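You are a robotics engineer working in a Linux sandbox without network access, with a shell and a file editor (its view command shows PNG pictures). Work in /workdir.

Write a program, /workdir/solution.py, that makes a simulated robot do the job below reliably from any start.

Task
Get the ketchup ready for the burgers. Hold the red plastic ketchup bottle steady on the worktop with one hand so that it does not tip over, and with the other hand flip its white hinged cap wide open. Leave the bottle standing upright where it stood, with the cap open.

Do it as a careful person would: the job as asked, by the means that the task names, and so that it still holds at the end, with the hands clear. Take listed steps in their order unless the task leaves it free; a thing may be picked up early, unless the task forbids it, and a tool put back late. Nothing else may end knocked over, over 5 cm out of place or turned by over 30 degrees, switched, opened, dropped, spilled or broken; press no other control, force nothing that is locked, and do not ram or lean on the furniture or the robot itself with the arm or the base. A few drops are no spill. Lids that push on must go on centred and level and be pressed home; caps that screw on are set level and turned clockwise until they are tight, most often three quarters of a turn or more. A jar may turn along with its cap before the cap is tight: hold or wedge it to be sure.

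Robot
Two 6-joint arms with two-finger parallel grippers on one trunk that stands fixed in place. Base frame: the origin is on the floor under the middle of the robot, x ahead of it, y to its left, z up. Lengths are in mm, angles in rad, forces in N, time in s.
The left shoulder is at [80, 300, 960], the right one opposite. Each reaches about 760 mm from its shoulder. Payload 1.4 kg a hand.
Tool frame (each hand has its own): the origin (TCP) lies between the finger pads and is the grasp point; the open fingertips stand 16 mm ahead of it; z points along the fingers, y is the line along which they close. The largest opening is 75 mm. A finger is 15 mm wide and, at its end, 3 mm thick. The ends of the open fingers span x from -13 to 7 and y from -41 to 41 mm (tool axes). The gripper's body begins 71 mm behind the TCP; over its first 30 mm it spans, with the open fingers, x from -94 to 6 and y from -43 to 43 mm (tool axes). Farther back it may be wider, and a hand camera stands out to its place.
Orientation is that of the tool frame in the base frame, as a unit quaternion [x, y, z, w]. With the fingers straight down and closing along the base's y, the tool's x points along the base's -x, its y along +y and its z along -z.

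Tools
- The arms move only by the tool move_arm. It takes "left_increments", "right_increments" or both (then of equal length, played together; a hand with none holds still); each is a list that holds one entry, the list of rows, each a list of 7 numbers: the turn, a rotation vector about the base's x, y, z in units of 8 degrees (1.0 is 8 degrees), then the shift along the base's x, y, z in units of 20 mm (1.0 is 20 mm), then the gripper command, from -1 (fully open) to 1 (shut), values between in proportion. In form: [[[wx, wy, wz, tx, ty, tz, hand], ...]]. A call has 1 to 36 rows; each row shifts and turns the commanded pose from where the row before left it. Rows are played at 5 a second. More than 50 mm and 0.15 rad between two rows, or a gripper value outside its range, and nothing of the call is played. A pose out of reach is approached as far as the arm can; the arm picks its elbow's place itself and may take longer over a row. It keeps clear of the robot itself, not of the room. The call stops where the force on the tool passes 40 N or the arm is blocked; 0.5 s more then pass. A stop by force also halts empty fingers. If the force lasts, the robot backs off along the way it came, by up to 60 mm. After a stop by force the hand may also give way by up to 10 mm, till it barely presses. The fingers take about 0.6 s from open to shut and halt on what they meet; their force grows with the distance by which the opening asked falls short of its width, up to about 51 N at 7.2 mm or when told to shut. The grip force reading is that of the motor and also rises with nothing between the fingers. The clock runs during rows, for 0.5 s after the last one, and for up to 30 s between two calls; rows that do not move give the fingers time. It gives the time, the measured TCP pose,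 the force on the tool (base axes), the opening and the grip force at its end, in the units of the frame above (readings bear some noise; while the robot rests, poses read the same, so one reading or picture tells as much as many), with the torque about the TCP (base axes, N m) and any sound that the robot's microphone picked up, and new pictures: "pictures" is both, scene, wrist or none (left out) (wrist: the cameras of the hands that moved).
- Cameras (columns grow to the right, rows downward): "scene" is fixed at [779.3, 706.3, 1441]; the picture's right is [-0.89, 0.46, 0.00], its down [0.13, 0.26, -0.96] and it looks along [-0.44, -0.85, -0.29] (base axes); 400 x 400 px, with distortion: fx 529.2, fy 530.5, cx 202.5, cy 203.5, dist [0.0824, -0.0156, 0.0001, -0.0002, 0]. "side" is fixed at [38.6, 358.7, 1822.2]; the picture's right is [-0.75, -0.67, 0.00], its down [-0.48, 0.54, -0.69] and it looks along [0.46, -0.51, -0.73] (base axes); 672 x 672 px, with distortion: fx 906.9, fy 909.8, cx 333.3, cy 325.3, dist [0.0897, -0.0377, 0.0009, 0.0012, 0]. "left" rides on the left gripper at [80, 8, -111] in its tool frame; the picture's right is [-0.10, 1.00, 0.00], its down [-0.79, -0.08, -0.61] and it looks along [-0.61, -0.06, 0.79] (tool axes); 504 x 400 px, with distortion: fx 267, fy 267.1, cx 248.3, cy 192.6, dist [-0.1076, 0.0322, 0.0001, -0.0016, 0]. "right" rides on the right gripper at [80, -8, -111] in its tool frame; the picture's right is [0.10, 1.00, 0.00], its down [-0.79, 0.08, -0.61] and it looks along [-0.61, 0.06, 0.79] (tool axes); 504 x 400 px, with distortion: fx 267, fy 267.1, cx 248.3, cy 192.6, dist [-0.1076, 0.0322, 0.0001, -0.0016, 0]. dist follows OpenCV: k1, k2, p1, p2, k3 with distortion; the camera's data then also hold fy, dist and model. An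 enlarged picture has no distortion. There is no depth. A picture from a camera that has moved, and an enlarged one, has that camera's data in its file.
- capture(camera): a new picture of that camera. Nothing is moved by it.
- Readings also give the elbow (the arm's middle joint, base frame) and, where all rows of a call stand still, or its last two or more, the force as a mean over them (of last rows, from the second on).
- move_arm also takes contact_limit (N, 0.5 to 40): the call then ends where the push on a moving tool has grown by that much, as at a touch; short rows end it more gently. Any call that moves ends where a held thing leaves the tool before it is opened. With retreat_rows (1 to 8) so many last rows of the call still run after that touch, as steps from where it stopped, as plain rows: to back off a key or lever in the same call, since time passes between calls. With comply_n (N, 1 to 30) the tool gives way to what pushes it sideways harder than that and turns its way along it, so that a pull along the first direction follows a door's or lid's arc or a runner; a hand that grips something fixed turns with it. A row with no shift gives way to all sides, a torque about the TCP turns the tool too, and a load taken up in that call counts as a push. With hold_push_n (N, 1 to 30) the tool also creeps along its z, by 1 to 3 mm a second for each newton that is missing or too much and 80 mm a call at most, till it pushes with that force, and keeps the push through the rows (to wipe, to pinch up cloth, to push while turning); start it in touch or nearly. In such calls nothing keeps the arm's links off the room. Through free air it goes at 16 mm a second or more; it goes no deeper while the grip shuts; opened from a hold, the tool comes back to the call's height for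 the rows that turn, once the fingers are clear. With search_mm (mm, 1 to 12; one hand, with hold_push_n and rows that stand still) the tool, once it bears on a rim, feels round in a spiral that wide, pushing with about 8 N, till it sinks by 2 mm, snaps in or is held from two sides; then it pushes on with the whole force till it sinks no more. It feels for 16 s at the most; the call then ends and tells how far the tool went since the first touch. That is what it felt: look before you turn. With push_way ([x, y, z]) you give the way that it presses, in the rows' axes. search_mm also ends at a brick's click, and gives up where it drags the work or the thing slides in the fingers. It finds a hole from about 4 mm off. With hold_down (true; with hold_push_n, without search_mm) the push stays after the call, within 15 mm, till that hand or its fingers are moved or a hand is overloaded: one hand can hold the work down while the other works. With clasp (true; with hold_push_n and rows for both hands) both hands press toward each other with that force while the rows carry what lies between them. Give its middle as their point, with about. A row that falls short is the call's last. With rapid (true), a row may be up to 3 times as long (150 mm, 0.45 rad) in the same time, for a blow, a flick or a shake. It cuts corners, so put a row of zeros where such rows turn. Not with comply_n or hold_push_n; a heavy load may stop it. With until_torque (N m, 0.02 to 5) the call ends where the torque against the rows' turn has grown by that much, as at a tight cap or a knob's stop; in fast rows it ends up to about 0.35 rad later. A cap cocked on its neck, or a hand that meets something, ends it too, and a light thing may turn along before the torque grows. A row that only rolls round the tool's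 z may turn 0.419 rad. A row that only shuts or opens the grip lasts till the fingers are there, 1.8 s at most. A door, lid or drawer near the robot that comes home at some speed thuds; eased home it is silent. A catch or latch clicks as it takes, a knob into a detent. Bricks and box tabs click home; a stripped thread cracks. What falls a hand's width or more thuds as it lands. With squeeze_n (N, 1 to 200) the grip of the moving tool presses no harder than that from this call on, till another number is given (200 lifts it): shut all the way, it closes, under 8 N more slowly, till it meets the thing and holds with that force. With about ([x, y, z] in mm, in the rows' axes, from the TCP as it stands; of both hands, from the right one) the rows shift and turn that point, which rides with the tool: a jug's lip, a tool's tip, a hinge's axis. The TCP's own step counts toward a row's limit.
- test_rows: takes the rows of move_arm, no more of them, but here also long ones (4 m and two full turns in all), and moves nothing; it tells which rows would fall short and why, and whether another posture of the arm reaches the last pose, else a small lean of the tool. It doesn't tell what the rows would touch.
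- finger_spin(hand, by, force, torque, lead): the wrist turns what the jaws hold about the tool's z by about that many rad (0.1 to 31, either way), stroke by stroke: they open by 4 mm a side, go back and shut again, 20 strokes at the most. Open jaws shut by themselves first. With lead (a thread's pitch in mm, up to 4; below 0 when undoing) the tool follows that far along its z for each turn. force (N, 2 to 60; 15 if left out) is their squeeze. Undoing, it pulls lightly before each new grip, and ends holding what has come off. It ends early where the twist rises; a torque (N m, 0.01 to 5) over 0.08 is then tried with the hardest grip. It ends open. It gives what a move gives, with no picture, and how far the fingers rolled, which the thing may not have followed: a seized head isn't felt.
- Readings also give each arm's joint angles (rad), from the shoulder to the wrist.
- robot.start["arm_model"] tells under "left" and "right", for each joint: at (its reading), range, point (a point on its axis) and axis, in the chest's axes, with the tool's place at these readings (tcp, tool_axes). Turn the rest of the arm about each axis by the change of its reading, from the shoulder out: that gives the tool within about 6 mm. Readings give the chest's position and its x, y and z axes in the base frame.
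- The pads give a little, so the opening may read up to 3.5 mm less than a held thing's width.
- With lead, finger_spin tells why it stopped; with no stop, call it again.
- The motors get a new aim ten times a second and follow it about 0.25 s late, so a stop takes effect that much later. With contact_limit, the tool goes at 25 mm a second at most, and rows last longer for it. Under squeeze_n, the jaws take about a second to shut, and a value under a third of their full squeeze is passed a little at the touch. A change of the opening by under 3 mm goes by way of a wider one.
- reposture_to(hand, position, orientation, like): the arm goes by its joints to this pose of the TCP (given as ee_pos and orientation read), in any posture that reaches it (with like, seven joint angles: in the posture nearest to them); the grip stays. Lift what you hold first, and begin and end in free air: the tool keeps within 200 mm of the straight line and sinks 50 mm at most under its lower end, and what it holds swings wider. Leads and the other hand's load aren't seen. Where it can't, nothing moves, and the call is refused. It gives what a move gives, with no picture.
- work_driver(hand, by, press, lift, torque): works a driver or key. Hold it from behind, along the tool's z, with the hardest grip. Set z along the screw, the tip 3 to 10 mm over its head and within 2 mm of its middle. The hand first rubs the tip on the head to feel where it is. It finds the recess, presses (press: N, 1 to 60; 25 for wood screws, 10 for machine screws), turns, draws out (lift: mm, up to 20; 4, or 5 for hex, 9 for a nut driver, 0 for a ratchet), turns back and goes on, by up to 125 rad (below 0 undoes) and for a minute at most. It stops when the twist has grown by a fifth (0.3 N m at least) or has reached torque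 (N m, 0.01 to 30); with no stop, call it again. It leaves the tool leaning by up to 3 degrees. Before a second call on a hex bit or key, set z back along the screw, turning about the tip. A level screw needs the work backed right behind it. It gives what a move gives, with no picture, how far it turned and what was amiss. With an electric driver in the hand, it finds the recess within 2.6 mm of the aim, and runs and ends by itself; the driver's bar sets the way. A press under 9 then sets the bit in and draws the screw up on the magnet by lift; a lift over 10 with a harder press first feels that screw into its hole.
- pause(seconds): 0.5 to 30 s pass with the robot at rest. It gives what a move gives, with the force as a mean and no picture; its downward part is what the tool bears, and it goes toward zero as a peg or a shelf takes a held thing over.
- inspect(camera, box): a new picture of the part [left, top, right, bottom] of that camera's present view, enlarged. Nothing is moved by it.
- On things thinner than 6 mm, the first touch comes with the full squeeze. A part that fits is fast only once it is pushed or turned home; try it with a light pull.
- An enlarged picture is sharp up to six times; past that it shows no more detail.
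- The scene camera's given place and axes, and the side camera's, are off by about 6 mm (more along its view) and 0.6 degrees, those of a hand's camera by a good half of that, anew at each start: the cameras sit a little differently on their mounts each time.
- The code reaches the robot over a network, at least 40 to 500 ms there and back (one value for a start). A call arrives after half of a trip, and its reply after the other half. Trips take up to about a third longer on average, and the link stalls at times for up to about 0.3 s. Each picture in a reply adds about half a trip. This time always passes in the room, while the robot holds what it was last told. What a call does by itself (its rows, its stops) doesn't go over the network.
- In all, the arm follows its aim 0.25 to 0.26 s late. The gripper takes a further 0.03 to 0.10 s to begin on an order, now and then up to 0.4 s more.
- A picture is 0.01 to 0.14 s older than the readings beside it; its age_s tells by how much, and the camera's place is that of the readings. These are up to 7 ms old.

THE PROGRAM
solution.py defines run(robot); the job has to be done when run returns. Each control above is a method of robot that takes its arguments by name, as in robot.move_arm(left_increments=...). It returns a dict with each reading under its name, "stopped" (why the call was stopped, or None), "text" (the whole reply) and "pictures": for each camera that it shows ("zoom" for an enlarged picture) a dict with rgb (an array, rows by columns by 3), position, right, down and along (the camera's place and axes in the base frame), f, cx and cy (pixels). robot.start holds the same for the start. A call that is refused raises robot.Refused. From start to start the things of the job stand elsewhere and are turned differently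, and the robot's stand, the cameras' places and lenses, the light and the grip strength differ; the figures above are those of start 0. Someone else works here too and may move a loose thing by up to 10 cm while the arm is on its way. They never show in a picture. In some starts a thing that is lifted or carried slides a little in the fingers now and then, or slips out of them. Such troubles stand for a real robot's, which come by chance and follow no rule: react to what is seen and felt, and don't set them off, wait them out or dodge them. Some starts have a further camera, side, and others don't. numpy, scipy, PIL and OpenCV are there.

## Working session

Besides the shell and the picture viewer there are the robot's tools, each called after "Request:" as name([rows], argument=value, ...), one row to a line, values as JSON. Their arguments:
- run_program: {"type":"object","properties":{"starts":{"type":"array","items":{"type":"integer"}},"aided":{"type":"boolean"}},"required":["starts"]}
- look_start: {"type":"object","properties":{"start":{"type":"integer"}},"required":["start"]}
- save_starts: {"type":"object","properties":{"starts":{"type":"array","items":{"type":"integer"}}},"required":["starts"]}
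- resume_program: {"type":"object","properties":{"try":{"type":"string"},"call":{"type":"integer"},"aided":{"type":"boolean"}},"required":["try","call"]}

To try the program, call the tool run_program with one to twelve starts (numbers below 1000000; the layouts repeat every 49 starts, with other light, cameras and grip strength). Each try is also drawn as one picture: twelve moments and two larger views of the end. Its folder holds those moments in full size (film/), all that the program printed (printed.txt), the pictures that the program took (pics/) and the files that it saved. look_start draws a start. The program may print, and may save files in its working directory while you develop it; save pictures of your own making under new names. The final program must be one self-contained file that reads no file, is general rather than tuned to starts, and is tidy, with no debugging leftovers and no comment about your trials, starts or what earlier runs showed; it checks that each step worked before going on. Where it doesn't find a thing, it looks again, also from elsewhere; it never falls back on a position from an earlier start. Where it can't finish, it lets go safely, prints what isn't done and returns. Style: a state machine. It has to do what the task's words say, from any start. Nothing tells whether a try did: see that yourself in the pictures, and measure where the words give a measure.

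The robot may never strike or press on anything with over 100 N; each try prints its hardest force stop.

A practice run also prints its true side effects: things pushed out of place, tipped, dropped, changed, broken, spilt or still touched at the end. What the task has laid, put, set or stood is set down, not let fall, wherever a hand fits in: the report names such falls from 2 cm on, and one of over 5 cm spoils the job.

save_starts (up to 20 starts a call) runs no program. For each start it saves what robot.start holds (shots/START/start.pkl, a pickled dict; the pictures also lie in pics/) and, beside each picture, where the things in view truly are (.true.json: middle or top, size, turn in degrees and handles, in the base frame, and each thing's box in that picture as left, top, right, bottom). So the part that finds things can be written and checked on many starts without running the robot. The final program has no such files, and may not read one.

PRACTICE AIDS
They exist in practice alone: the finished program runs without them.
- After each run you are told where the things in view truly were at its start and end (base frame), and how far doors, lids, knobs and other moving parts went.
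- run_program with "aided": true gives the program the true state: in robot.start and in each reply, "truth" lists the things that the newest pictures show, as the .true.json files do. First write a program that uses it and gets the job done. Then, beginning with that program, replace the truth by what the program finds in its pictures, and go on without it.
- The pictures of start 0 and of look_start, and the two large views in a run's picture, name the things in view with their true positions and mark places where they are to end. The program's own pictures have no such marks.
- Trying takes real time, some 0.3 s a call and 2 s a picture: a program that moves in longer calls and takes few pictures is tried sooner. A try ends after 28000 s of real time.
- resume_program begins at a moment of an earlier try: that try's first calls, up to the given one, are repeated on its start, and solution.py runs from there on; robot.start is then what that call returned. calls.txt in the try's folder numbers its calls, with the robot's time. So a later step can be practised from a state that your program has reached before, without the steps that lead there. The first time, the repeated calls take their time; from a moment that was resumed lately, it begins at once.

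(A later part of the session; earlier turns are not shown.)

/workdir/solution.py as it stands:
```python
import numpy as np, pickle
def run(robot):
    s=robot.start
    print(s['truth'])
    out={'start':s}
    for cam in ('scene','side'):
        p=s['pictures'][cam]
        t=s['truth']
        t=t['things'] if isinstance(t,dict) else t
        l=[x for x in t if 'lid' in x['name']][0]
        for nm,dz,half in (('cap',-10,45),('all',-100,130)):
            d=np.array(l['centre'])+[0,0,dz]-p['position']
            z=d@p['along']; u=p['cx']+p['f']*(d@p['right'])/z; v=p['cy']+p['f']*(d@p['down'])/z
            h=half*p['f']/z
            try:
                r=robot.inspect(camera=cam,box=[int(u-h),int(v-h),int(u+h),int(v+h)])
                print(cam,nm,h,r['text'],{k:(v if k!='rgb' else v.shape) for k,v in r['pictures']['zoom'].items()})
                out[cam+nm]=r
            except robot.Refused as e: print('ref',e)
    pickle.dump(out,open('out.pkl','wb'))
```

View /workdir/pics/a.png

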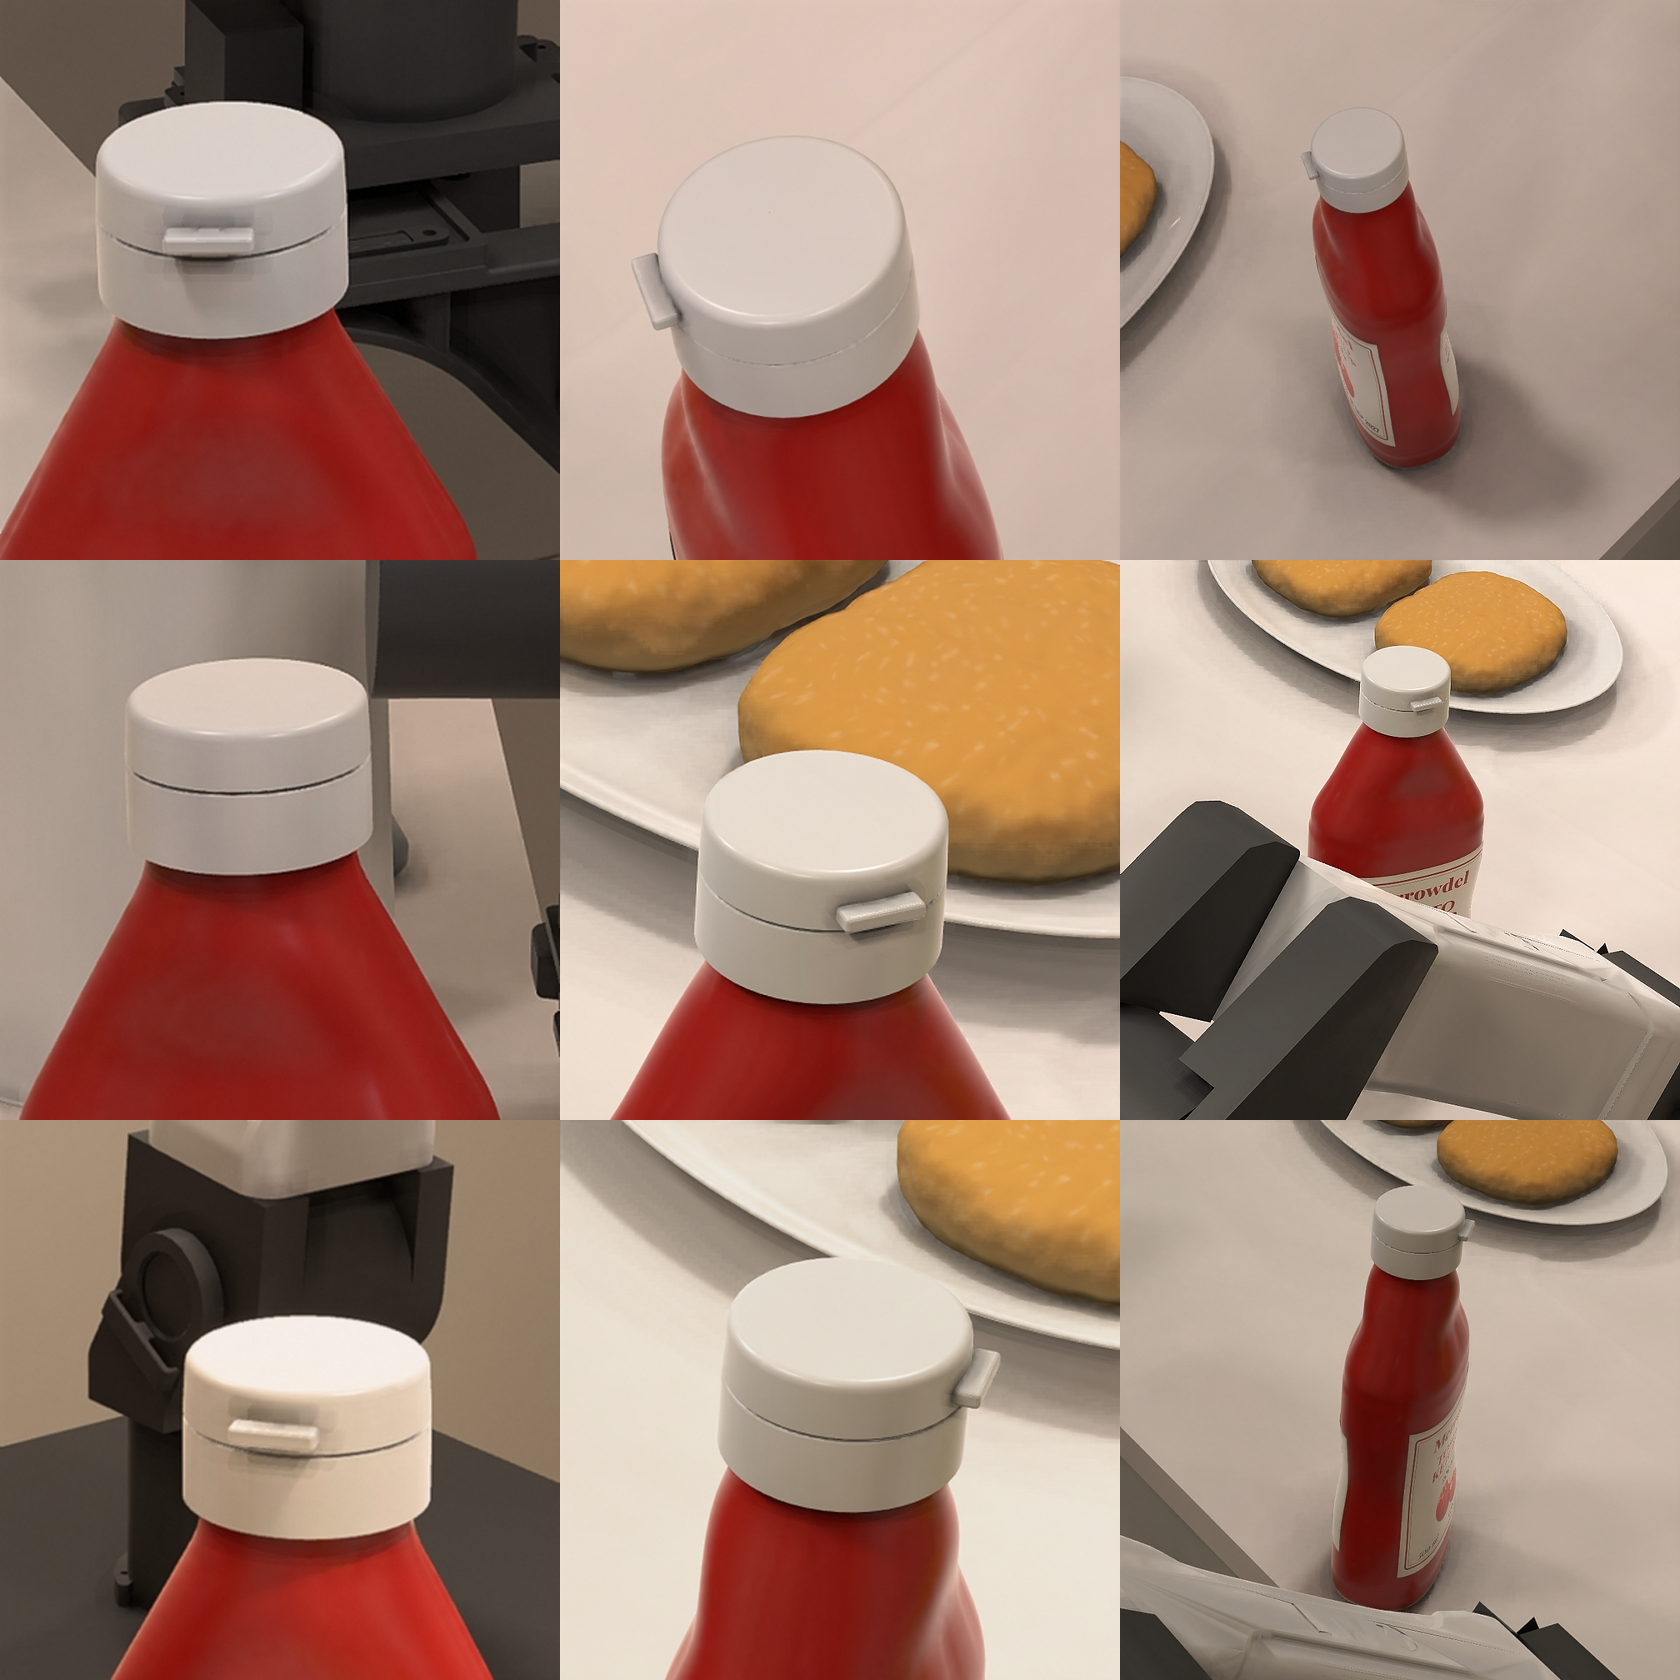

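```bash
cd /workdir; cat > kin0.py <<'E'
import pickle,numpy as np
from scipy.spatial.transform import Rotation as Rot
np.set_printoptions(suppress=True,precision=2,linewidth=200)
def fk(m,q):
    R=np.eye(3);t=np.zeros(3);pts=[];axs=[]
    for i in range(7):
        p=np.array(m['point'][i]);a=np.array(m['axis'][i])
        pts.append(R@p+t);axs.append(R@a)
        Ri=Rot.from_rotvec(a*(q[i]-m['at'][i])).as_matrix()
        t=t+R@(p-Ri@p);R=R@Ri
    return np.array(pts),np.array(axs),R@m['tcp']+t,R@np.array(m['tool_axes']).T,R@np.array(m['tool_axes'])
for st in (0,38):
  s=pickle.load(open(f'shots/{st}/start.pkl','rb'))
  for h in ('left','right'):
    m=s['arm_model'][h]
    p,a,t,R,R2=fk(m,[0,0,0,np.pi/2,0,np.pi/2,0])
    print(np.hstack([p,a]));print(t);print(np.hstack([R,R2]))
E
python3 kin0.py; cat runs/004_start0/calls.txt
```

```text
[[ 60.   300.   -40.9    0.     0.    -1.  ]
 [ 80.   299.96   0.     0.     1.     0.  ]
 [ 80.   299.96   0.     0.     0.     0.  ]
 [ 79.96 299.99 264.04   0.     1.    -0.  ]
 [325.03 299.95 324.02   0.     1.     0.  ]
 [399.03 299.97 363.5   -0.     0.     1.  ]
 [434.34 299.96 324.06  -1.    -0.    -0.  ]]
[565.31 300.01 280.04]
[[ 0.   -0.    1.   -0.02 -0.    1.  ]
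 [-0.    1.    0.   -0.    1.   -0.  ]
 [-1.   -0.    0.   -1.    0.   -0.02]]
[[  60.   -300.    -40.9     0.      0.      1.  ]
 [  80.   -300.      0.      0.      1.      0.  ]
 [  80.   -300.      0.      0.      0.      0.  ]
 [  79.98 -300.    263.99    0.      1.     -0.  ]
 [ 324.98 -299.98  323.99    0.      1.      0.  ]
 [ 398.98 -299.98  363.48    0.     -0.     -1.  ]
 [ 434.28 -300.06  323.97    1.     -0.     -0.  ]]
[ 565.3  -300.03  280.01]
[[-0.    0.    1.    0.01  0.    1.  ]
 [-0.    1.   -0.   -0.    1.   -0.  ]
 [-1.   -0.   -0.   -1.   -0.    0.01]]
[[ 60.   300.   -40.9    0.     0.    -1.  ]
 [ 80.   299.95   0.     0.     1.     0.  ]
 [ 80.   299.95   0.     0.     0.     0.  ]
 [ 79.95 299.98 263.95   0.     1.     0.  ]
 [324.97 299.98 323.98   0.     1.     0.  ]
 [398.95 299.97 363.52  -0.     0.     1.  ]
 [434.27 299.97 324.04  -1.     0.    -0.  ]]
[565.2  300.01 280.  ]
[[ 0.  0.  1.  0.  0.  1.]
 [ 0.  1. -0.  0.  1. -0.]
 [-1.  0.  0. -1.  0.  0.]]
[[  60.   -300.    -40.9     0.      0.      1.  ]
 [  80.   -299.93    0.     -0.      1.      0.  ]
 [  80.   -299.93    0.      0.      0.      0.  ]
 [  79.98 -299.97  263.97   -0.      1.      0.  ]
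 [ 324.97 -299.97  323.96   -0.      1.      0.  ]
 [ 398.99 -300.01  363.51   -0.      0.     -1.  ]
 [ 434.25 -299.96  323.96    1.     -0.     -0.  ]]
[ 565.2  -299.94  279.99]
[[-0.   -0.    1.   -0.84  0.    0.54]
 [ 0.    1.   -0.    0.    1.    0.  ]
 [-1.    0.   -0.   -0.54  0.   -0.84]]
1 0.2 s inspect
2 1.3 s inspect
3 2.0 s inspect
```

```bash
cd /workdir; mkdir -p dev; cat > dev/lib.py <<'E'
import numpy as np, pickle, cv2
from scipy.spatial.transform import Rotation as Rot
np.set_printoptions(suppress=True,precision=1,linewidth=200)
UP=np.array([0,0,1.])
def hd(h): return np.array([np.cos(np.radians(h)),np.sin(np.radians(h)),0])
def ori(h,p,r=0):
    return Rot.from_euler('ZYZ',[h,90+p,r],degrees=True).as_matrix()
def hpr(R):
    e=Rot.from_matrix(R).as_euler('ZYZ',degrees=True); return np.array([e[0],e[1]-90,e[2]])
class Dev:
    def __init__(s,robot):
        s.robot=robot; s.r=robot.start; s.log=[('start',robot.start)]
        s.cmd={h:s.pose(h) for h in ('left','right')}
        s.grip={h:-1. for h in ('left','right')}
        s.cams=dict(robot.start.get('pictures',{})); s.truth=robot.start.get('truth')
    def pose(s,h): return np.array(s.r[h+'_ee_pos']),Rot.from_quat(s.r[h+'_orientation']).as_matrix()
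    def took(s,tag,r):
        s.log.append((tag,r))
        if 'left_ee_pos' in r or 'right_ee_pos' in r: s.r={**s.r,**r}
        if r.get('truth'): s.truth=r['truth']
        for k,v in r.get('pictures',{}).items(): s.cams[k]=v
        return r
    def rows(s,h,ways,step=30,turn=6):
        p,R=s.cmd[h]; rows=[]
        for p1,R1 in ways:
            w=Rot.from_matrix(R1@R.T).as_rotvec(degrees=True); d=np.array(p1)-p
            n=max(1,int(np.ceil(max(np.linalg.norm(d)/step,np.linalg.norm(w)/turn))))
            rows+=[[*(w/n/8),*(d/n/20),s.grip[h]]]*n
            p,R=np.array(p1,float),R1
        s.cmd[h]=(p,R)
        return [[float(x) for x in r] for r in rows]
    def go(s,h,ways,step=30,turn=6,tag='',quiet=False,**kw):
        rows=s.rows(h,ways,step,turn)
        for i in range(0,len(rows),36):
            r=s.took(tag,s.robot.move_arm(**{h+'_increments':[rows[i:i+36]]},**kw))
            if not quiet or r['stopped']: s.show(h,tag)
        return r
    def show(s,h,tag):
        p,R=s.pose(h); r=s.r
        print(tag,h[0],'t%.1f'%r['clock'],p,'err',p-s.cmd[h][0],Rot.from_matrix(R@s.cmd[h][1].T).as_rotvec(degrees=True),'F',r[h+'_contact_force'],'w',r[h+'_grip_width'],r[h+'_grasp_force'],r['stopped'] or '',[l for l in r['text'].split('\n') if 'sound' in l or 'heard' in l] or '')
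    def setgrip(s,h,g,**kw):
        s.grip[h]=g; return s.go(h,[s.cmd[h]],tag='grip',**kw)
    def zoom(s,cam,pt,half,tag=''):
        p=s.cams[cam]; d=np.array(pt)-p['position']; H,W=p['rgb'].shape[:2]
        z=d@p['along']; u=p['cx']+p['f']*(d@p['right'])/z; v=p['cy']+p['f']*(d@p['down'])/z
        h=min(half*p['f']/z,H/2); u=np.clip(u,h,W-h); v=np.clip(v,h,H-h)
        r=s.robot.inspect(camera=cam,box=[int(u-h),int(v-h),int(u+h),int(v+h)])
        r['read']={k:v for k,v in s.r.items() if k not in('pictures','truth','read')}; r['cam']=cam
        return s.took('zoom '+cam+' '+tag,r)
    def cap(s,cam,tag=''): return s.took('cap '+cam+' '+tag,s.robot.capture(camera=cam))
    def thing(s,n): return [x for x in s.truth if x['name'].endswith(n)][0]
    def tt(s):
        b=s.thing('bottle'); l=s.thing('lid'); print('   TRUE',b['centre'],b['yaw'],'tilt',b['tilt'],'lid',l['centre'],l['now'])
    def save(s): pickle.dump(s.log,open('out.pkl','wb'))
def run(robot):
    d=Dev(robot)
    try: exp(d)
    finally: d.save()
E
cat > dev/e1.py <<'E'
def exp(d):
    b=d.thing('bottle'); c=np.array(b['centre'])
    for h in ('left','right'):
        p,R=d.cmd[h]; d.go(h,[([p[0]-10,p[1],1080],R)],tag='up')
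    print(d.r['text'])
    for i in range(2): d.go('right',[d.cmd['right']],tag='zero')
    cap=np.array([c[0],c[1],1110])
    d.go('left',[(np.array([c[0],c[1],1030])-130*hd(-27),ori(-27,15))],tag='pre')
    d.go('right',[(cap-130*hd(45),ori(45,20))],tag='pre')
    d.cap('left');d.cap('right');d.cap('scene');d.cap('side')
    d.go('right',[(cap-60*hd(63)+30*UP,ori(63,20))],tag='pre')
    for v in ([0,0,2],)*4+([0,0,-2],)*6+([2,0,0],)*4+([-2,0,0],)*6:
        p,R=d.cmd['right']; d.go('right',[(p+v,R)],tag=str(v))
    d.cap('right')
    for h in ('left','right'):
        p,R=d.pose(h)
        for cam in ('scene','side'): d.zoom(cam,p-50*R[:,2],130)
    d.setgrip('right',1); d.cap('right')
    p,R=d.pose('right')
    for cam in ('scene','side'): d.zoom(cam,p-20*R[:,2],70)
E
cat dev/lib.py dev/e1.py > solution.py
cat > sheet.py <<'E'
import sys,glob,cv2,numpy as np,os
# sheet.py run cols width [indices or glob]
run=sys.argv[1]; n=int(sys.argv[2]); w=int(sys.argv[3])
fs=[f for f in sorted(glob.glob(f'runs/{run}/pics/*.png')) if not os.path.basename(f).startswith('000')]
if len(sys.argv)>4: fs=eval('fs'+sys.argv[4]) if sys.argv[4].startswith('[') and ':' in sys.argv[4] else [fs[i] for i in eval(sys.argv[4])]
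ims=[]
for f in fs:
    im=cv2.imread(f); k=w/max(im.shape[:2]); im=cv2.resize(im,None,fx=k,fy=k,interpolation=cv2.INTER_AREA if k<1 else cv2.INTER_CUBIC)
    o=np.zeros((w,w,3),np.uint8); o[:im.shape[0],:im.shape[1]]=im; cv2.putText(o,os.path.basename(f)[:-4],(5,18),0,0.55,(0,255,255),1); ims.append(o)
while len(ims)%n: ims.append(ims[0]*0)
cv2.imwrite('pics/a.png',np.vstack([np.hstack(ims[i:i+n]) for i in range(0,len(ims),n)]))
E
```

```text
(no output)
```

Request:
run_program(starts=[0], aided=true)

```text
start 0: the program ran to its end; ended at 49 s after 40 calls; force stops 0; side effects: none; picture: runs/005_start0/film.png
truly, at the start (base frame, mm): tomato ketchup bottle middle [514.0, 23.0, 1008.0], turned 153.0 degrees; tomato ketchup bottle flip lid middle [514.0, 23.0, 1110.0], turned to -0.0 degrees (shut 0.0, open 150.0); kitchen roll middle [478.0, -517.0, 1025.0], turned -60.0 degrees; bun top middle [731.0, 182.0, 931.0]
truly, at the end (base frame, mm): tomato ketchup bottle middle [514.0, 23.0, 1008.0], turned 153.0 degrees; tomato ketchup bottle flip lid middle [514.0, 23.0, 1110.0], turned to -0.0 degrees (shut 0.0, open 150.0); bun top middle [731.0, 69.0, 931.0]; serving platter middle [732.0, 125.0, 920.0], turned -90.0 degrees; bun top middle [731.0, 182.0, 931.0]
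truly, parts that move: tomato ketchup bottle flip lid turns from 0 (shut) to 150 (open) degrees: -0 at the start, -0 to -0 on the way, -0 at the end
89.   -31.4 1094.7] err [  2.2  -0.9 -45.3] [ 0.6 -0.3 -0. ] F [-7.4, -1.1, -3.0] w 75.3 0.1  
[0, 0, 2] r t19.3 [ 489.8  -31.2 1096.7] err [  3.   -0.7 -45.3] [ 0.6 -0.3 -0.2] F [-4.8, -0.5, -3.1] w 75.3 0.0  
[0, 0, 2] r t20.4 [ 488.6  -30.7 1097.1] err [  1.8  -0.2 -46.9] [0.3 0.  0. ] F [-7.6, -3.0, -3.7] w 75.3 0.1  
[0, 0, 2] r t21.5 [ 488.8  -31.2 1098.9] err [  2.   -0.7 -47.1] [ 0.4  0.1 -0. ] F [-3.5, -0.5, -2.6] w 75.3 0.0  
[0, 0, 2] r t22.6 [ 488.5  -30.7 1102.3] err [  1.7  -0.2 -45.7] [ 0.3 -0.1 -0. ] F [-4.0, -1.0, -3.2] w 75.3 0.0  
[0, 0, -2] r t23.7 [ 488.5  -30.9 1102.4] err [  1.7  -0.4 -43.6] [ 0.3 -0.1 -0. ] F [0.2, 0.3, 0.7] w 75.3 0.0  
[0, 0, -2] r t24.9 [ 488.4  -30.4 1102.2] err [  1.6   0.1 -41.8] [ 0.3 -0.1 -0. ] F [-1.1, -0.2, 1.0] w 75.3 0.1  
[0, 0, -2] r t26.0 [ 487.9  -30.  1099.1] err [  1.1   0.5 -42.9] [ 0.3 -0.   0.1] F [3.4, 0.9, 3.5] w 75.3 0.0  
[0, 0, -2] r t27.2 [ 488.5  -31.2 1096.9] err [  1.7  -0.7 -43.1] [ 0.3  0.2 -0.1] F [0.8, -0.1, 2.0] w 75.3 0.1  
[0, 0, -2] r t28.4 [ 488.3  -30.8 1094.4] err [  1.5  -0.3 -43.6] [ 0.3  0.2 -0.1] F [0.6, 0.2, 1.8] w 75.3 0.0  
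[0, 0, -2] r t29.5 [ 488.   -30.9 1091.1] err [  1.2  -0.4 -44.9] [ 0.2  0.4 -0.1] F [1.8, 1.2, 1.2] w 75.3 0.0  
[2, 0, 0] r t30.6 [ 488.6  -31.7 1091. ] err [ -0.2  -1.2 -45. ] [ 0.1  0.3 -0.1] F [-2.0, -0.2, 0.6] w 75.3 0.0  
[2, 0, 0] r t31.7 [ 490.4  -31.4 1087. ] err [ -0.4  -0.9 -49. ] [-0.   0.7 -0.1] F [-5.4, -1.0, -2.9] w 75.3 0.1  
[2, 0, 0] r t33.0 [ 492.9  -31.1 1089.4] err [  0.1  -0.6 -46.6] [ 0.1  0.3 -0.3] F [-4.8, -1.2, -1.7] w 75.3 0.0  
[2, 0, 0] r t34.1 [ 494.4  -30.6 1089.9] err [ -0.4  -0.1 -46.1] [ 0.1  0.2 -0.3] F [-4.0, -1.1, -2.1] w 75.3 0.0  
[-2, 0, 0] r t35.4 [ 494.4  -30.4 1089.4] err [  1.6   0.1 -46.6] [ 0.1  0.2 -0.3] F [-0.6, 0.0, -0.5] w 75.3 0.0  
[-2, 0, 0] r t36.6 [ 494.3  -30.4 1089.4] err [  3.5   0.1 -46.6] [ 0.1  0.3 -0.1] F [1.1, 0.8, 1.3] w 75.3 0.1  
[-2, 0, 0] r t37.7 [ 493.1  -30.3 1086.4] err [  4.3   0.2 -49.6] [-0.   0.7 -0.1] F [3.4, 1.4, 0.9] w 75.3 0.0  
[-2, 0, 0] r t38.9 [ 492.   -30.4 1084.4] err [  5.2   0.1 -51.6] [-0.1  0.9  0. ] F [4.2, 0.3, 1.8] w 75.3 0.2  
[-2, 0, 0] r t40.1 [ 489.   -30.5 1084. ] err [  4.2  -0.  -52. ] [-0.2  0.9 -0. ] F [6.0, 1.9, 1.5] w 75.3 0.0  
[-2, 0, 0] r t41.3 [ 487.4  -30.9 1084.2] err [  4.6  -0.4 -51.8] [-0.1  0.9  0. ] F [7.5, 0.8, 3.0] w 75.3 0.1  
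grip r t46.4 [ 487.5  -31.2 1084. ] err [  4.7  -0.7 -52. ] [-0.1  0.9  0.1] F [3.4, 1.3, 1.5] w 0.1 38.8
```

```bash
cd /workdir; head -32 runs/005_start0/printed.txt; python3 sheet.py 005_start0 4 480
```

```text
up l t1.9 [ 299.5  301.1 1034.7] err [  1.6  -0.3 -45.3] [0.  0.1 0. ] F [-2.4, 0.6, -3.9] w 75.0 0.1  
up r t4.0 [ 295.6 -300.3 1031.8] err [  0.5   0.  -48.2] [-0.   0.2 -0.1] F [-2.7, 0.2, -2.5] w 75.3 0.2  
clock: 4.0
left_ee_pos: [299.6, 301.0, 1034.8]
left_orientation: [0.001, 1.0, 0.003, 0.005]
left_contact_force: [-2.1, 1.0, -1.9]
left_wrist_torque: [0.0, -0.07, 0.03]
left_grip_width: 75.0
left_grasp_force: 0.0
left_joint angles: [0.0, 0.052, 0.0, 1.55, 1.527, 1.576, -0.002]
left_elbow: [95.0, 300.7, 1224.6]
right_ee_pos: [295.6, -300.3, 1031.8]
right_orientation: [0.0, 1.0, 0.004, -0.003]
right_contact_force: [-2.7, 0.2, -2.5]
right_wrist_torque: [0.0, -0.01, 0.05]
right_grip_width: 75.3
right_grasp_force: 0.2
right_joint angles: [-0.005, 0.051, 0.0, 1.567, 1.529, 1.564, -0.005]
right_elbow: [90.0, -302.5, 1223.9]
right hand out of reach, approached as far as the arm can: row 6 (row 6: joint 4 at its end (1 is at the shoulder); short by 19.0 mm and 0.0 rad)
right joints allow a turn about the tool's z of: [1.745, -1.745]
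chest position: [0.0, 0.0, 959.9]
chest axes: [[1.0, 0.0, 0.0], [0.0, 1.0, 0.0], [0.0, 0.0, 1.0]]
zero r t5.2 [ 295.7 -300.3 1031.8] err [  0.6   0.  -48.2] [-0.   0.2 -0.1] F [-2.7, 0.2, -2.5] w 75.3 0.0  
zero r t6.3 [ 295.8 -300.3 1031.8] err [  0.7   0.  -48.2] [-0.   0.2 -0.1] F [-2.3, 0.5, -1.7] w 75.3 0.2  
pre l t10.1 [400.9  82.5 991.3] err [  2.7   0.5 -38.7] [-0.4 -0.2  0.1] F [-1.0, 2.1, 1.5] w 75.0 0.0  
pre r t13.9 [ 426.2  -72.4 1066.2] err [  4.1  -3.5 -43.8] [ 0.3 -0.1 -0.8] F [-3.6, -2.4, 0.2] w 75.3 0.0  
pre r t18.1 [ 489.   -31.4 1094.7] err [  2.2  -0.9 -45.3] [ 0.6 -0.3 -0. ] F [-7.4, -1.1, -3.0] w 75.3 0.1  
[0, 0, 2] r t19.3 [ 489.8  -31.2 1096.7] err [  3.   -0.7 -45.3] [ 0.6 -0.3 -0.2] F [-4.8, -0.5, -3.1] w 75.3 0.0  
[0, 0, 2] r t20.4 [ 488.6  -30.7 1097.1] err [  1.8  -0.2 -46.9] [0.3 0.  0. ] F [-7.6, -3.0, -3.7] w 75.3 0.1  
[0, 0, 2] r t21.5 [ 488.8  -31.2 1098.9] err [  2.   -0.7 -47.1] [ 0.4  0.1 -0. ] F [-3.5, -0.5, -2.6] w 75.3 0.0  
[0, 0, 2] r t22.6 [ 488.5  -30.7 1102.3] err [  1.7  -0.2 -45.7] [ 0.3 -0.1 -0. ] F [-4.0, -1.0, -3.2] w 75.3 0.0  
```

View /workdir/pics/a.png

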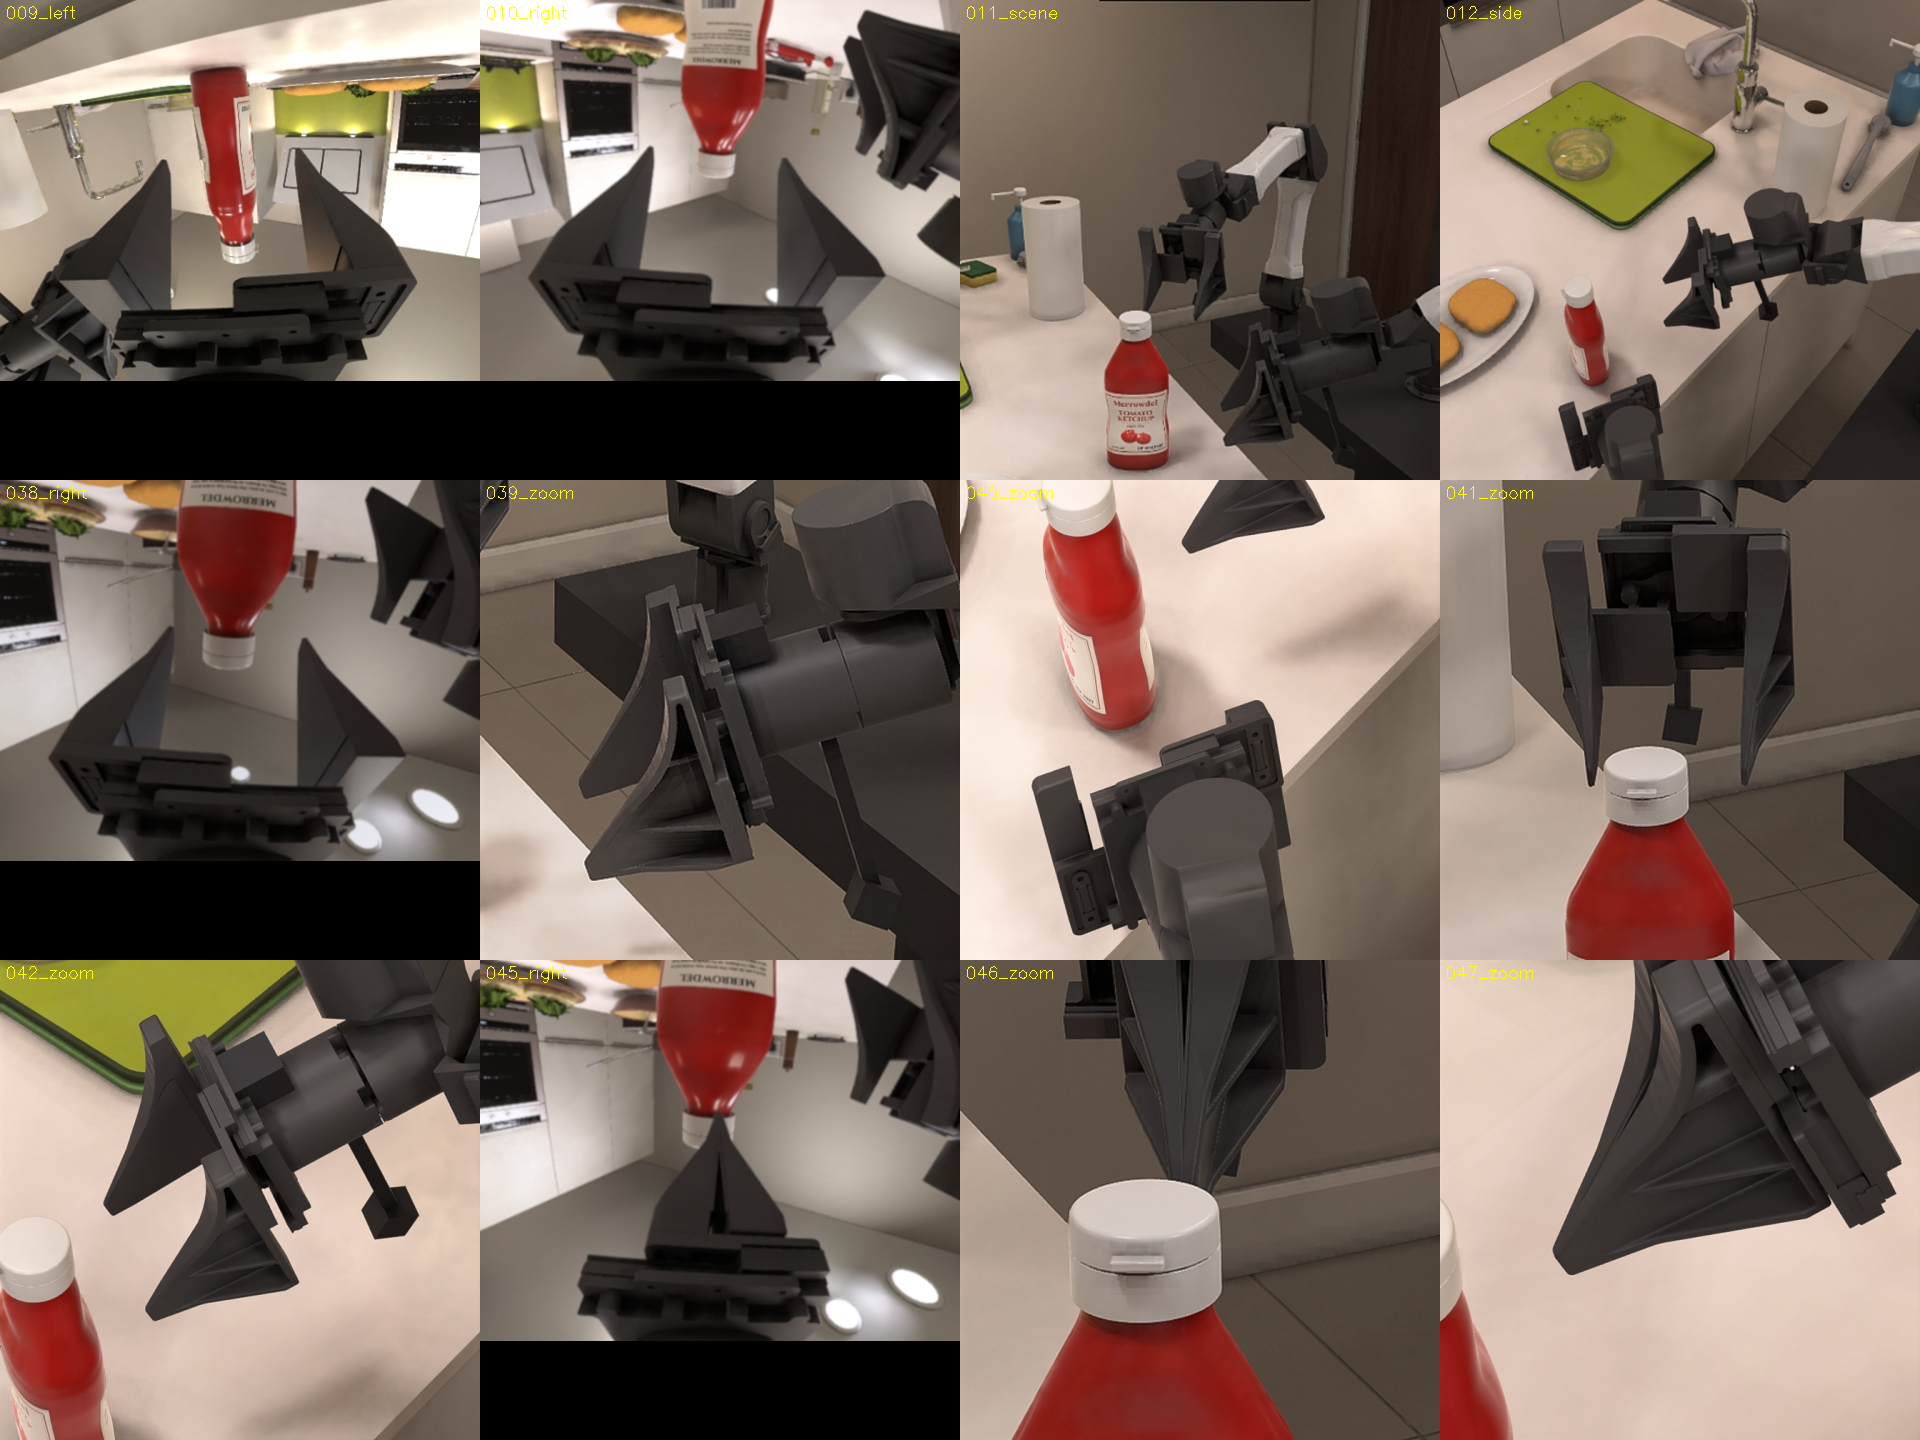

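```bash
cd /workdir; python3 - <<'E'
s=open('dev/lib.py').read()
s=s.replace("    def show(s,h,tag):","""    def goto(s,h,p,R,n=3,tol=1.5,**kw):
        for i in range(n):
            s.cmd[h]=s.pose(h)
            if i and np.linalg.norm(s.cmd[h][0]-p)<tol: break
            s.go(h,[(np.array(p,float),R)],**kw)
    def show(s,h,tag):""")
open('dev/lib.py','w').write(s)
E
cat > dev/e2.py <<'E'
def exp(d):
    b=d.thing('bottle'); c=np.array([*b['centre'][:2],0])
    for h in ('left','right'):
        p,R=d.cmd[h]; d.go(h,[([p[0]-10,p[1],1010],R)],tag='up')
    d.goto('left',c+1030*UP-120*hd(-27),ori(-27,15),tag='pre',n=1)
    d.goto('right',c+1130*UP-120*hd(50),ori(50,20),tag='pre',n=1)
    d.goto('left',c+1000*UP-90*hd(-27),ori(-27,15),tag='pre')
    d.cap('left')
    d.goto('left',c+1000*UP-3*hd(-27),ori(-27,15),tag='in',step=12)
    d.cap('left');d.tt()
    d.setgrip('left',1,squeeze_n=40); d.cap('left'); d.tt()
    d.goto('right',c+1125*UP-40*hd(63),ori(63,20),tag='pre')
    d.cap('right')
    d.goto('right',c+1118*UP,ori(63,20),tag='in',step=10)
    d.cap('right');d.tt()
    for cam in ('scene','side'): d.zoom(cam,c+1110*UP,60); d.zoom(cam,c+1060*UP,200)
E
cat dev/lib.py dev/e2.py > solution.py
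```

```text
(no output)
```

Request:
run_program(starts=[0], aided=true)

```text
start 0: the program crashed; ended at 22 s after 12 calls; force stops 0; side effects: ketchup is still touched; picture: runs/006_start0/film.png
truly, at the start (base frame, mm): tomato ketchup bottle middle [514.0, 23.0, 1008.0], turned 153.0 degrees; tomato ketchup bottle flip lid middle [514.0, 23.0, 1110.0], turned to -0.0 degrees (shut 0.0, open 150.0); kitchen roll middle [478.0, -517.0, 1025.0], turned -60.0 degrees; bun top middle [731.0, 182.0, 931.0]
truly, at the end (base frame, mm): tomato ketchup bottle middle [516.0, 28.0, 1009.0]; tomato ketchup bottle flip lid middle [518.0, 33.0, 1109.0], turned to -0.0 degrees (shut 0.0, open 150.0); bun top middle [731.0, 69.0, 931.0]; serving platter middle [732.0, 125.0, 920.0], turned -90.0 degrees; bun top middle [731.0, 182.0, 931.0]
truly, parts that move: tomato ketchup bottle flip lid turns from 0 (shut) to 150 (open) degrees: -0 at the start, -0 to -0 on the way, -0 at the end
up l t1.7 [ 297.2  301.  1005.3] err [-0.7 -0.4 -4.7] [0.  0.8 0.1] F [1.1, 0.2, -0.9] w 75.0 0.0  
up r t3.7 [ 293.7 -300.3 1006.7] err [-1.4  0.  -3.3] [-0.   0.7 -0.1] F [-1.7, 1.1, -1.5] w 75.3 0.0  
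pre l t7.5 [ 407.    78.8 1038.2] err [-0.1  1.3  8.2] [-0.8 -0.6 -0.1] F [-3.1, 1.6, 1.4] w 75.0 0.0  
pre r t11.4 [ 437.7  -72.2 1137.2] err [ 0.8 -3.3  7.2] [ 0.6 -0.2 -0.6] F [-2.5, -2.3, -0.9] w 75.3 0.1  
pre l t12.7 [430.4  63.  995.3] err [-3.4 -0.9 -4.7] [ 0.3  0.4 -0.1] F [-4.8, 3.7, -0.6] w 75.0 0.0  
pre l t13.8 [ 434.2   63.6 1000. ] err [ 0.4 -0.3  0. ] [-0.1 -0.2 -0.1] F [-3.0, 1.3, -0.6] w 75.0 0.1  
in l t16.9 [ 512.3   23.6 1005.3] err [ 1.  -0.8  5.3] [-0.3 -0.8  0.1] F [-6.9, 4.2, -1.3] w 75.0 0.0  
in l t18.1 [ 512.2   24.4 1000.7] err [0.9 0.  0.7] [ 0.2 -0.   0.2] F [-2.8, 1.0, -0.8] w 75.0 0.0  
   TRUE [514.0, 23.0, 1008.0] 153.0 tilt 0 lid [514.0, 23.0, 1110.0] -0.0
grip l t20.8 [ 511.9   23.7 1000.3] err [-0.3 -0.7 -0.4] [-0.4  0.3 -0.2] F [-2.9, 2.7, 0.7] w 42.3 33.5  
Traceback (most recent call last):
  File "solution.py", line 62, in run
    try: exp(d)
         ~~~^^^
  File "solution.py", line 74, in exp
    d.setgrip('left',1,squeeze_n=40); d.cap('left'); d.tt()
                                                     ~~~~^^
  File "solution.py", line 58, in tt
    b=s.thing('bottle'); l=s.thing('lid'); print('   TRUE',b['centre'],b['yaw'],'tilt',b['tilt'],'lid',l['centre'],l['now'])
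                                                                       ~^^^^^^^
KeyError: 'yaw'
```

```bash
cd /workdir; r=$(ls runs | tail -1); head -8 runs/$r/printed.txt; tail -3 runs/$r/calls.txt; python3 sheet.py $r 3 520
```

```text
up l t1.7 [ 297.2  301.  1005.3] err [-0.7 -0.4 -4.7] [0.  0.8 0.1] F [1.1, 0.2, -0.9] w 75.0 0.0  
up r t3.7 [ 293.7 -300.3 1006.7] err [-1.4  0.  -3.3] [-0.   0.7 -0.1] F [-1.7, 1.1, -1.5] w 75.3 0.0  
pre l t7.5 [ 407.    78.8 1038.2] err [-0.1  1.3  8.2] [-0.8 -0.6 -0.1] F [-3.1, 1.6, 1.4] w 75.0 0.0  
pre r t11.4 [ 437.7  -72.2 1137.2] err [ 0.8 -3.3  7.2] [ 0.6 -0.2 -0.6] F [-2.5, -2.3, -0.9] w 75.3 0.1  
pre l t12.7 [430.4  63.  995.3] err [-3.4 -0.9 -4.7] [ 0.3  0.4 -0.1] F [-4.8, 3.7, -0.6] w 75.0 0.0  
pre l t13.8 [ 434.2   63.6 1000. ] err [ 0.4 -0.3  0. ] [-0.1 -0.2 -0.1] F [-3.0, 1.3, -0.6] w 75.0 0.1  
in l t16.9 [ 512.3   23.6 1005.3] err [ 1.  -0.8  5.3] [-0.3 -0.8  0.1] F [-6.9, 4.2, -1.3] w 75.0 0.0  
in l t18.1 [ 512.2   24.4 1000.7] err [0.9 0.  0.7] [ 0.2 -0.   0.2] F [-2.8, 1.0, -0.8] w 75.0 0.0  
10 18.6 s capture
11 20.8 s move_arm
12 21.2 s capture
```

View /workdir/pics/a.png

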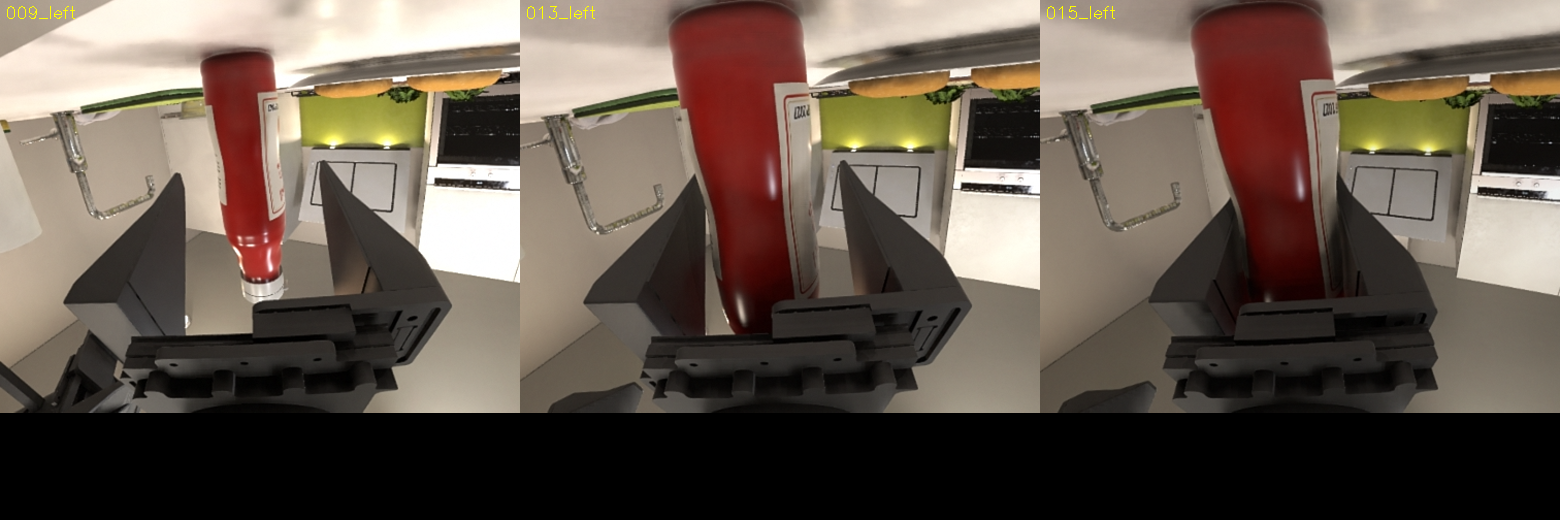

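```bash
cd /workdir; sed -i "s/b\['yaw'\],'tilt',b\['tilt'\]/b.get('yaw'),'tilt',b.get('tilt')/" dev/lib.py
cat > dev/e2b.py <<'E'
def exp(d):
    d.grip['left']=1
    d.cap('scene');d.cap('side')
    print(d.thing('bottle'),d.thing('lid'))
    b=d.thing('lid'); c=np.array([*b['centre'][:2],0])
    d.goto('right',c+1125*UP-40*hd(63),ori(63,20),tag='pre')
    d.cap('right')
    d.goto('right',c+1118*UP,ori(63,20),tag='in',step=10)
    d.cap('right');d.tt()
    for cam in ('scene','side'): d.zoom(cam,c+1110*UP,60); d.zoom(cam,c+1060*UP,200)
E
sed -i "s/s.robot=robot; s.r=robot.start;/s.robot=robot; s.r=robot.start if 'left_ee_pos' in robot.start else robot.pause(seconds=0.5);/" dev/lib.py
cat dev/lib.py dev/e2b.py > solution.py
```

```text
(no output)
```

Request:
resume_program(try="006_start0", call=11, aided=true)

```text
start 0: the program ran to its end; ended at 33 s after 13 calls; force stops 0; side effects: ketchup is still touched; picture: runs/007_start0/film.png
truly, at the start (base frame, mm): tomato ketchup bottle middle [514.0, 23.0, 1008.0], turned 153.0 degrees; tomato ketchup bottle flip lid middle [514.0, 23.0, 1110.0], turned to -0.0 degrees (shut 0.0, open 150.0); kitchen roll middle [478.0, -517.0, 1025.0], turned -60.0 degrees; bun top middle [731.0, 182.0, 931.0]
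truly, at the end (base frame, mm): tomato ketchup bottle middle [516.0, 28.0, 1009.0]; tomato ketchup bottle flip lid middle [518.0, 32.0, 1109.0], turned to -0.0 degrees (shut 0.0, open 150.0); bun top middle [731.0, 69.0, 931.0]; serving platter middle [732.0, 125.0, 920.0], turned -90.0 degrees; bun top middle [731.0, 182.0, 931.0]
truly, parts that move: tomato ketchup bottle flip lid turns from 0 (shut) to 150 (open) degrees: -0 at the start, -0 to -0 on the way, -0 at the end
{'name': 'tomato ketchup bottle', 'centre': [516.0, 28.0, 1009.0], 'corners': [[554.0, 34.0, 1031.0], [497.0, 61.0, 1030.0], [476.0, 20.0, 941.0], [535.0, -9.0, 942.0]], 'top_z': 1123.0} {'name': 'tomato ketchup bottle flip lid', 'centre': [518.0, 33.0, 1109.0], 'handles': [[527.0, 52.0, 1105.0]], 'moves': 'turns', 'axis': [0.9, -0.44, 0.01], 'pivot': [509.0, 14.0, 1107.0], 'now': -0.0, 'shut_open': [0.0, 150.0]}
pre r t23.9 [ 501.5   -2.3 1122.7] err [ 1.7  0.3 -2.3] [ 0.1 -0.7 -0.4] F [1.0, 1.6, 1.2] w 75.3 0.0  
pre r t25.1 [ 499.3   -0.8 1124.4] err [-0.5  1.8 -0.6] [ 0.1 -0.   0.4] F [-1.7, -1.3, -2.2] w 75.3 0.1  
pre r t26.3 [ 498.9   -2.1 1126.5] err [-0.9  0.5  1.5] [-0.2  0.1  0.3] F [-4.5, -2.8, -2.7] w 75.3 0.1  
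in r t28.8 [ 516.    29.8 1116.4] err [-2.  -3.2 -1.6] [-0.3  0.2  0.3] F [1.5, -2.4, 0.5] w 75.3 0.0  
in r t29.9 [ 518.6   33.2 1117.5] err [ 0.6  0.2 -0.5] [-0.  -0.1  0.2] F [-4.9, -3.1, -3.6] w 75.3 0.0  
   TRUE [516.0, 28.0, 1009.0] None tilt None lid [518.0, 32.0, 1109.0] -0.0
```

```bash
cd /workdir; r=$(ls runs | tail -1); tail -9 runs/$r/calls.txt; python3 sheet.py $r 3 520 '[-6:]'
```

```text
16 26.3 s move_arm
17 26.7 s capture
18 28.8 s move_arm
19 29.9 s move_arm
20 30.5 s capture
21 31.2 s inspect
22 31.8 s inspect
23 32.5 s inspect
24 33.0 s inspect
```

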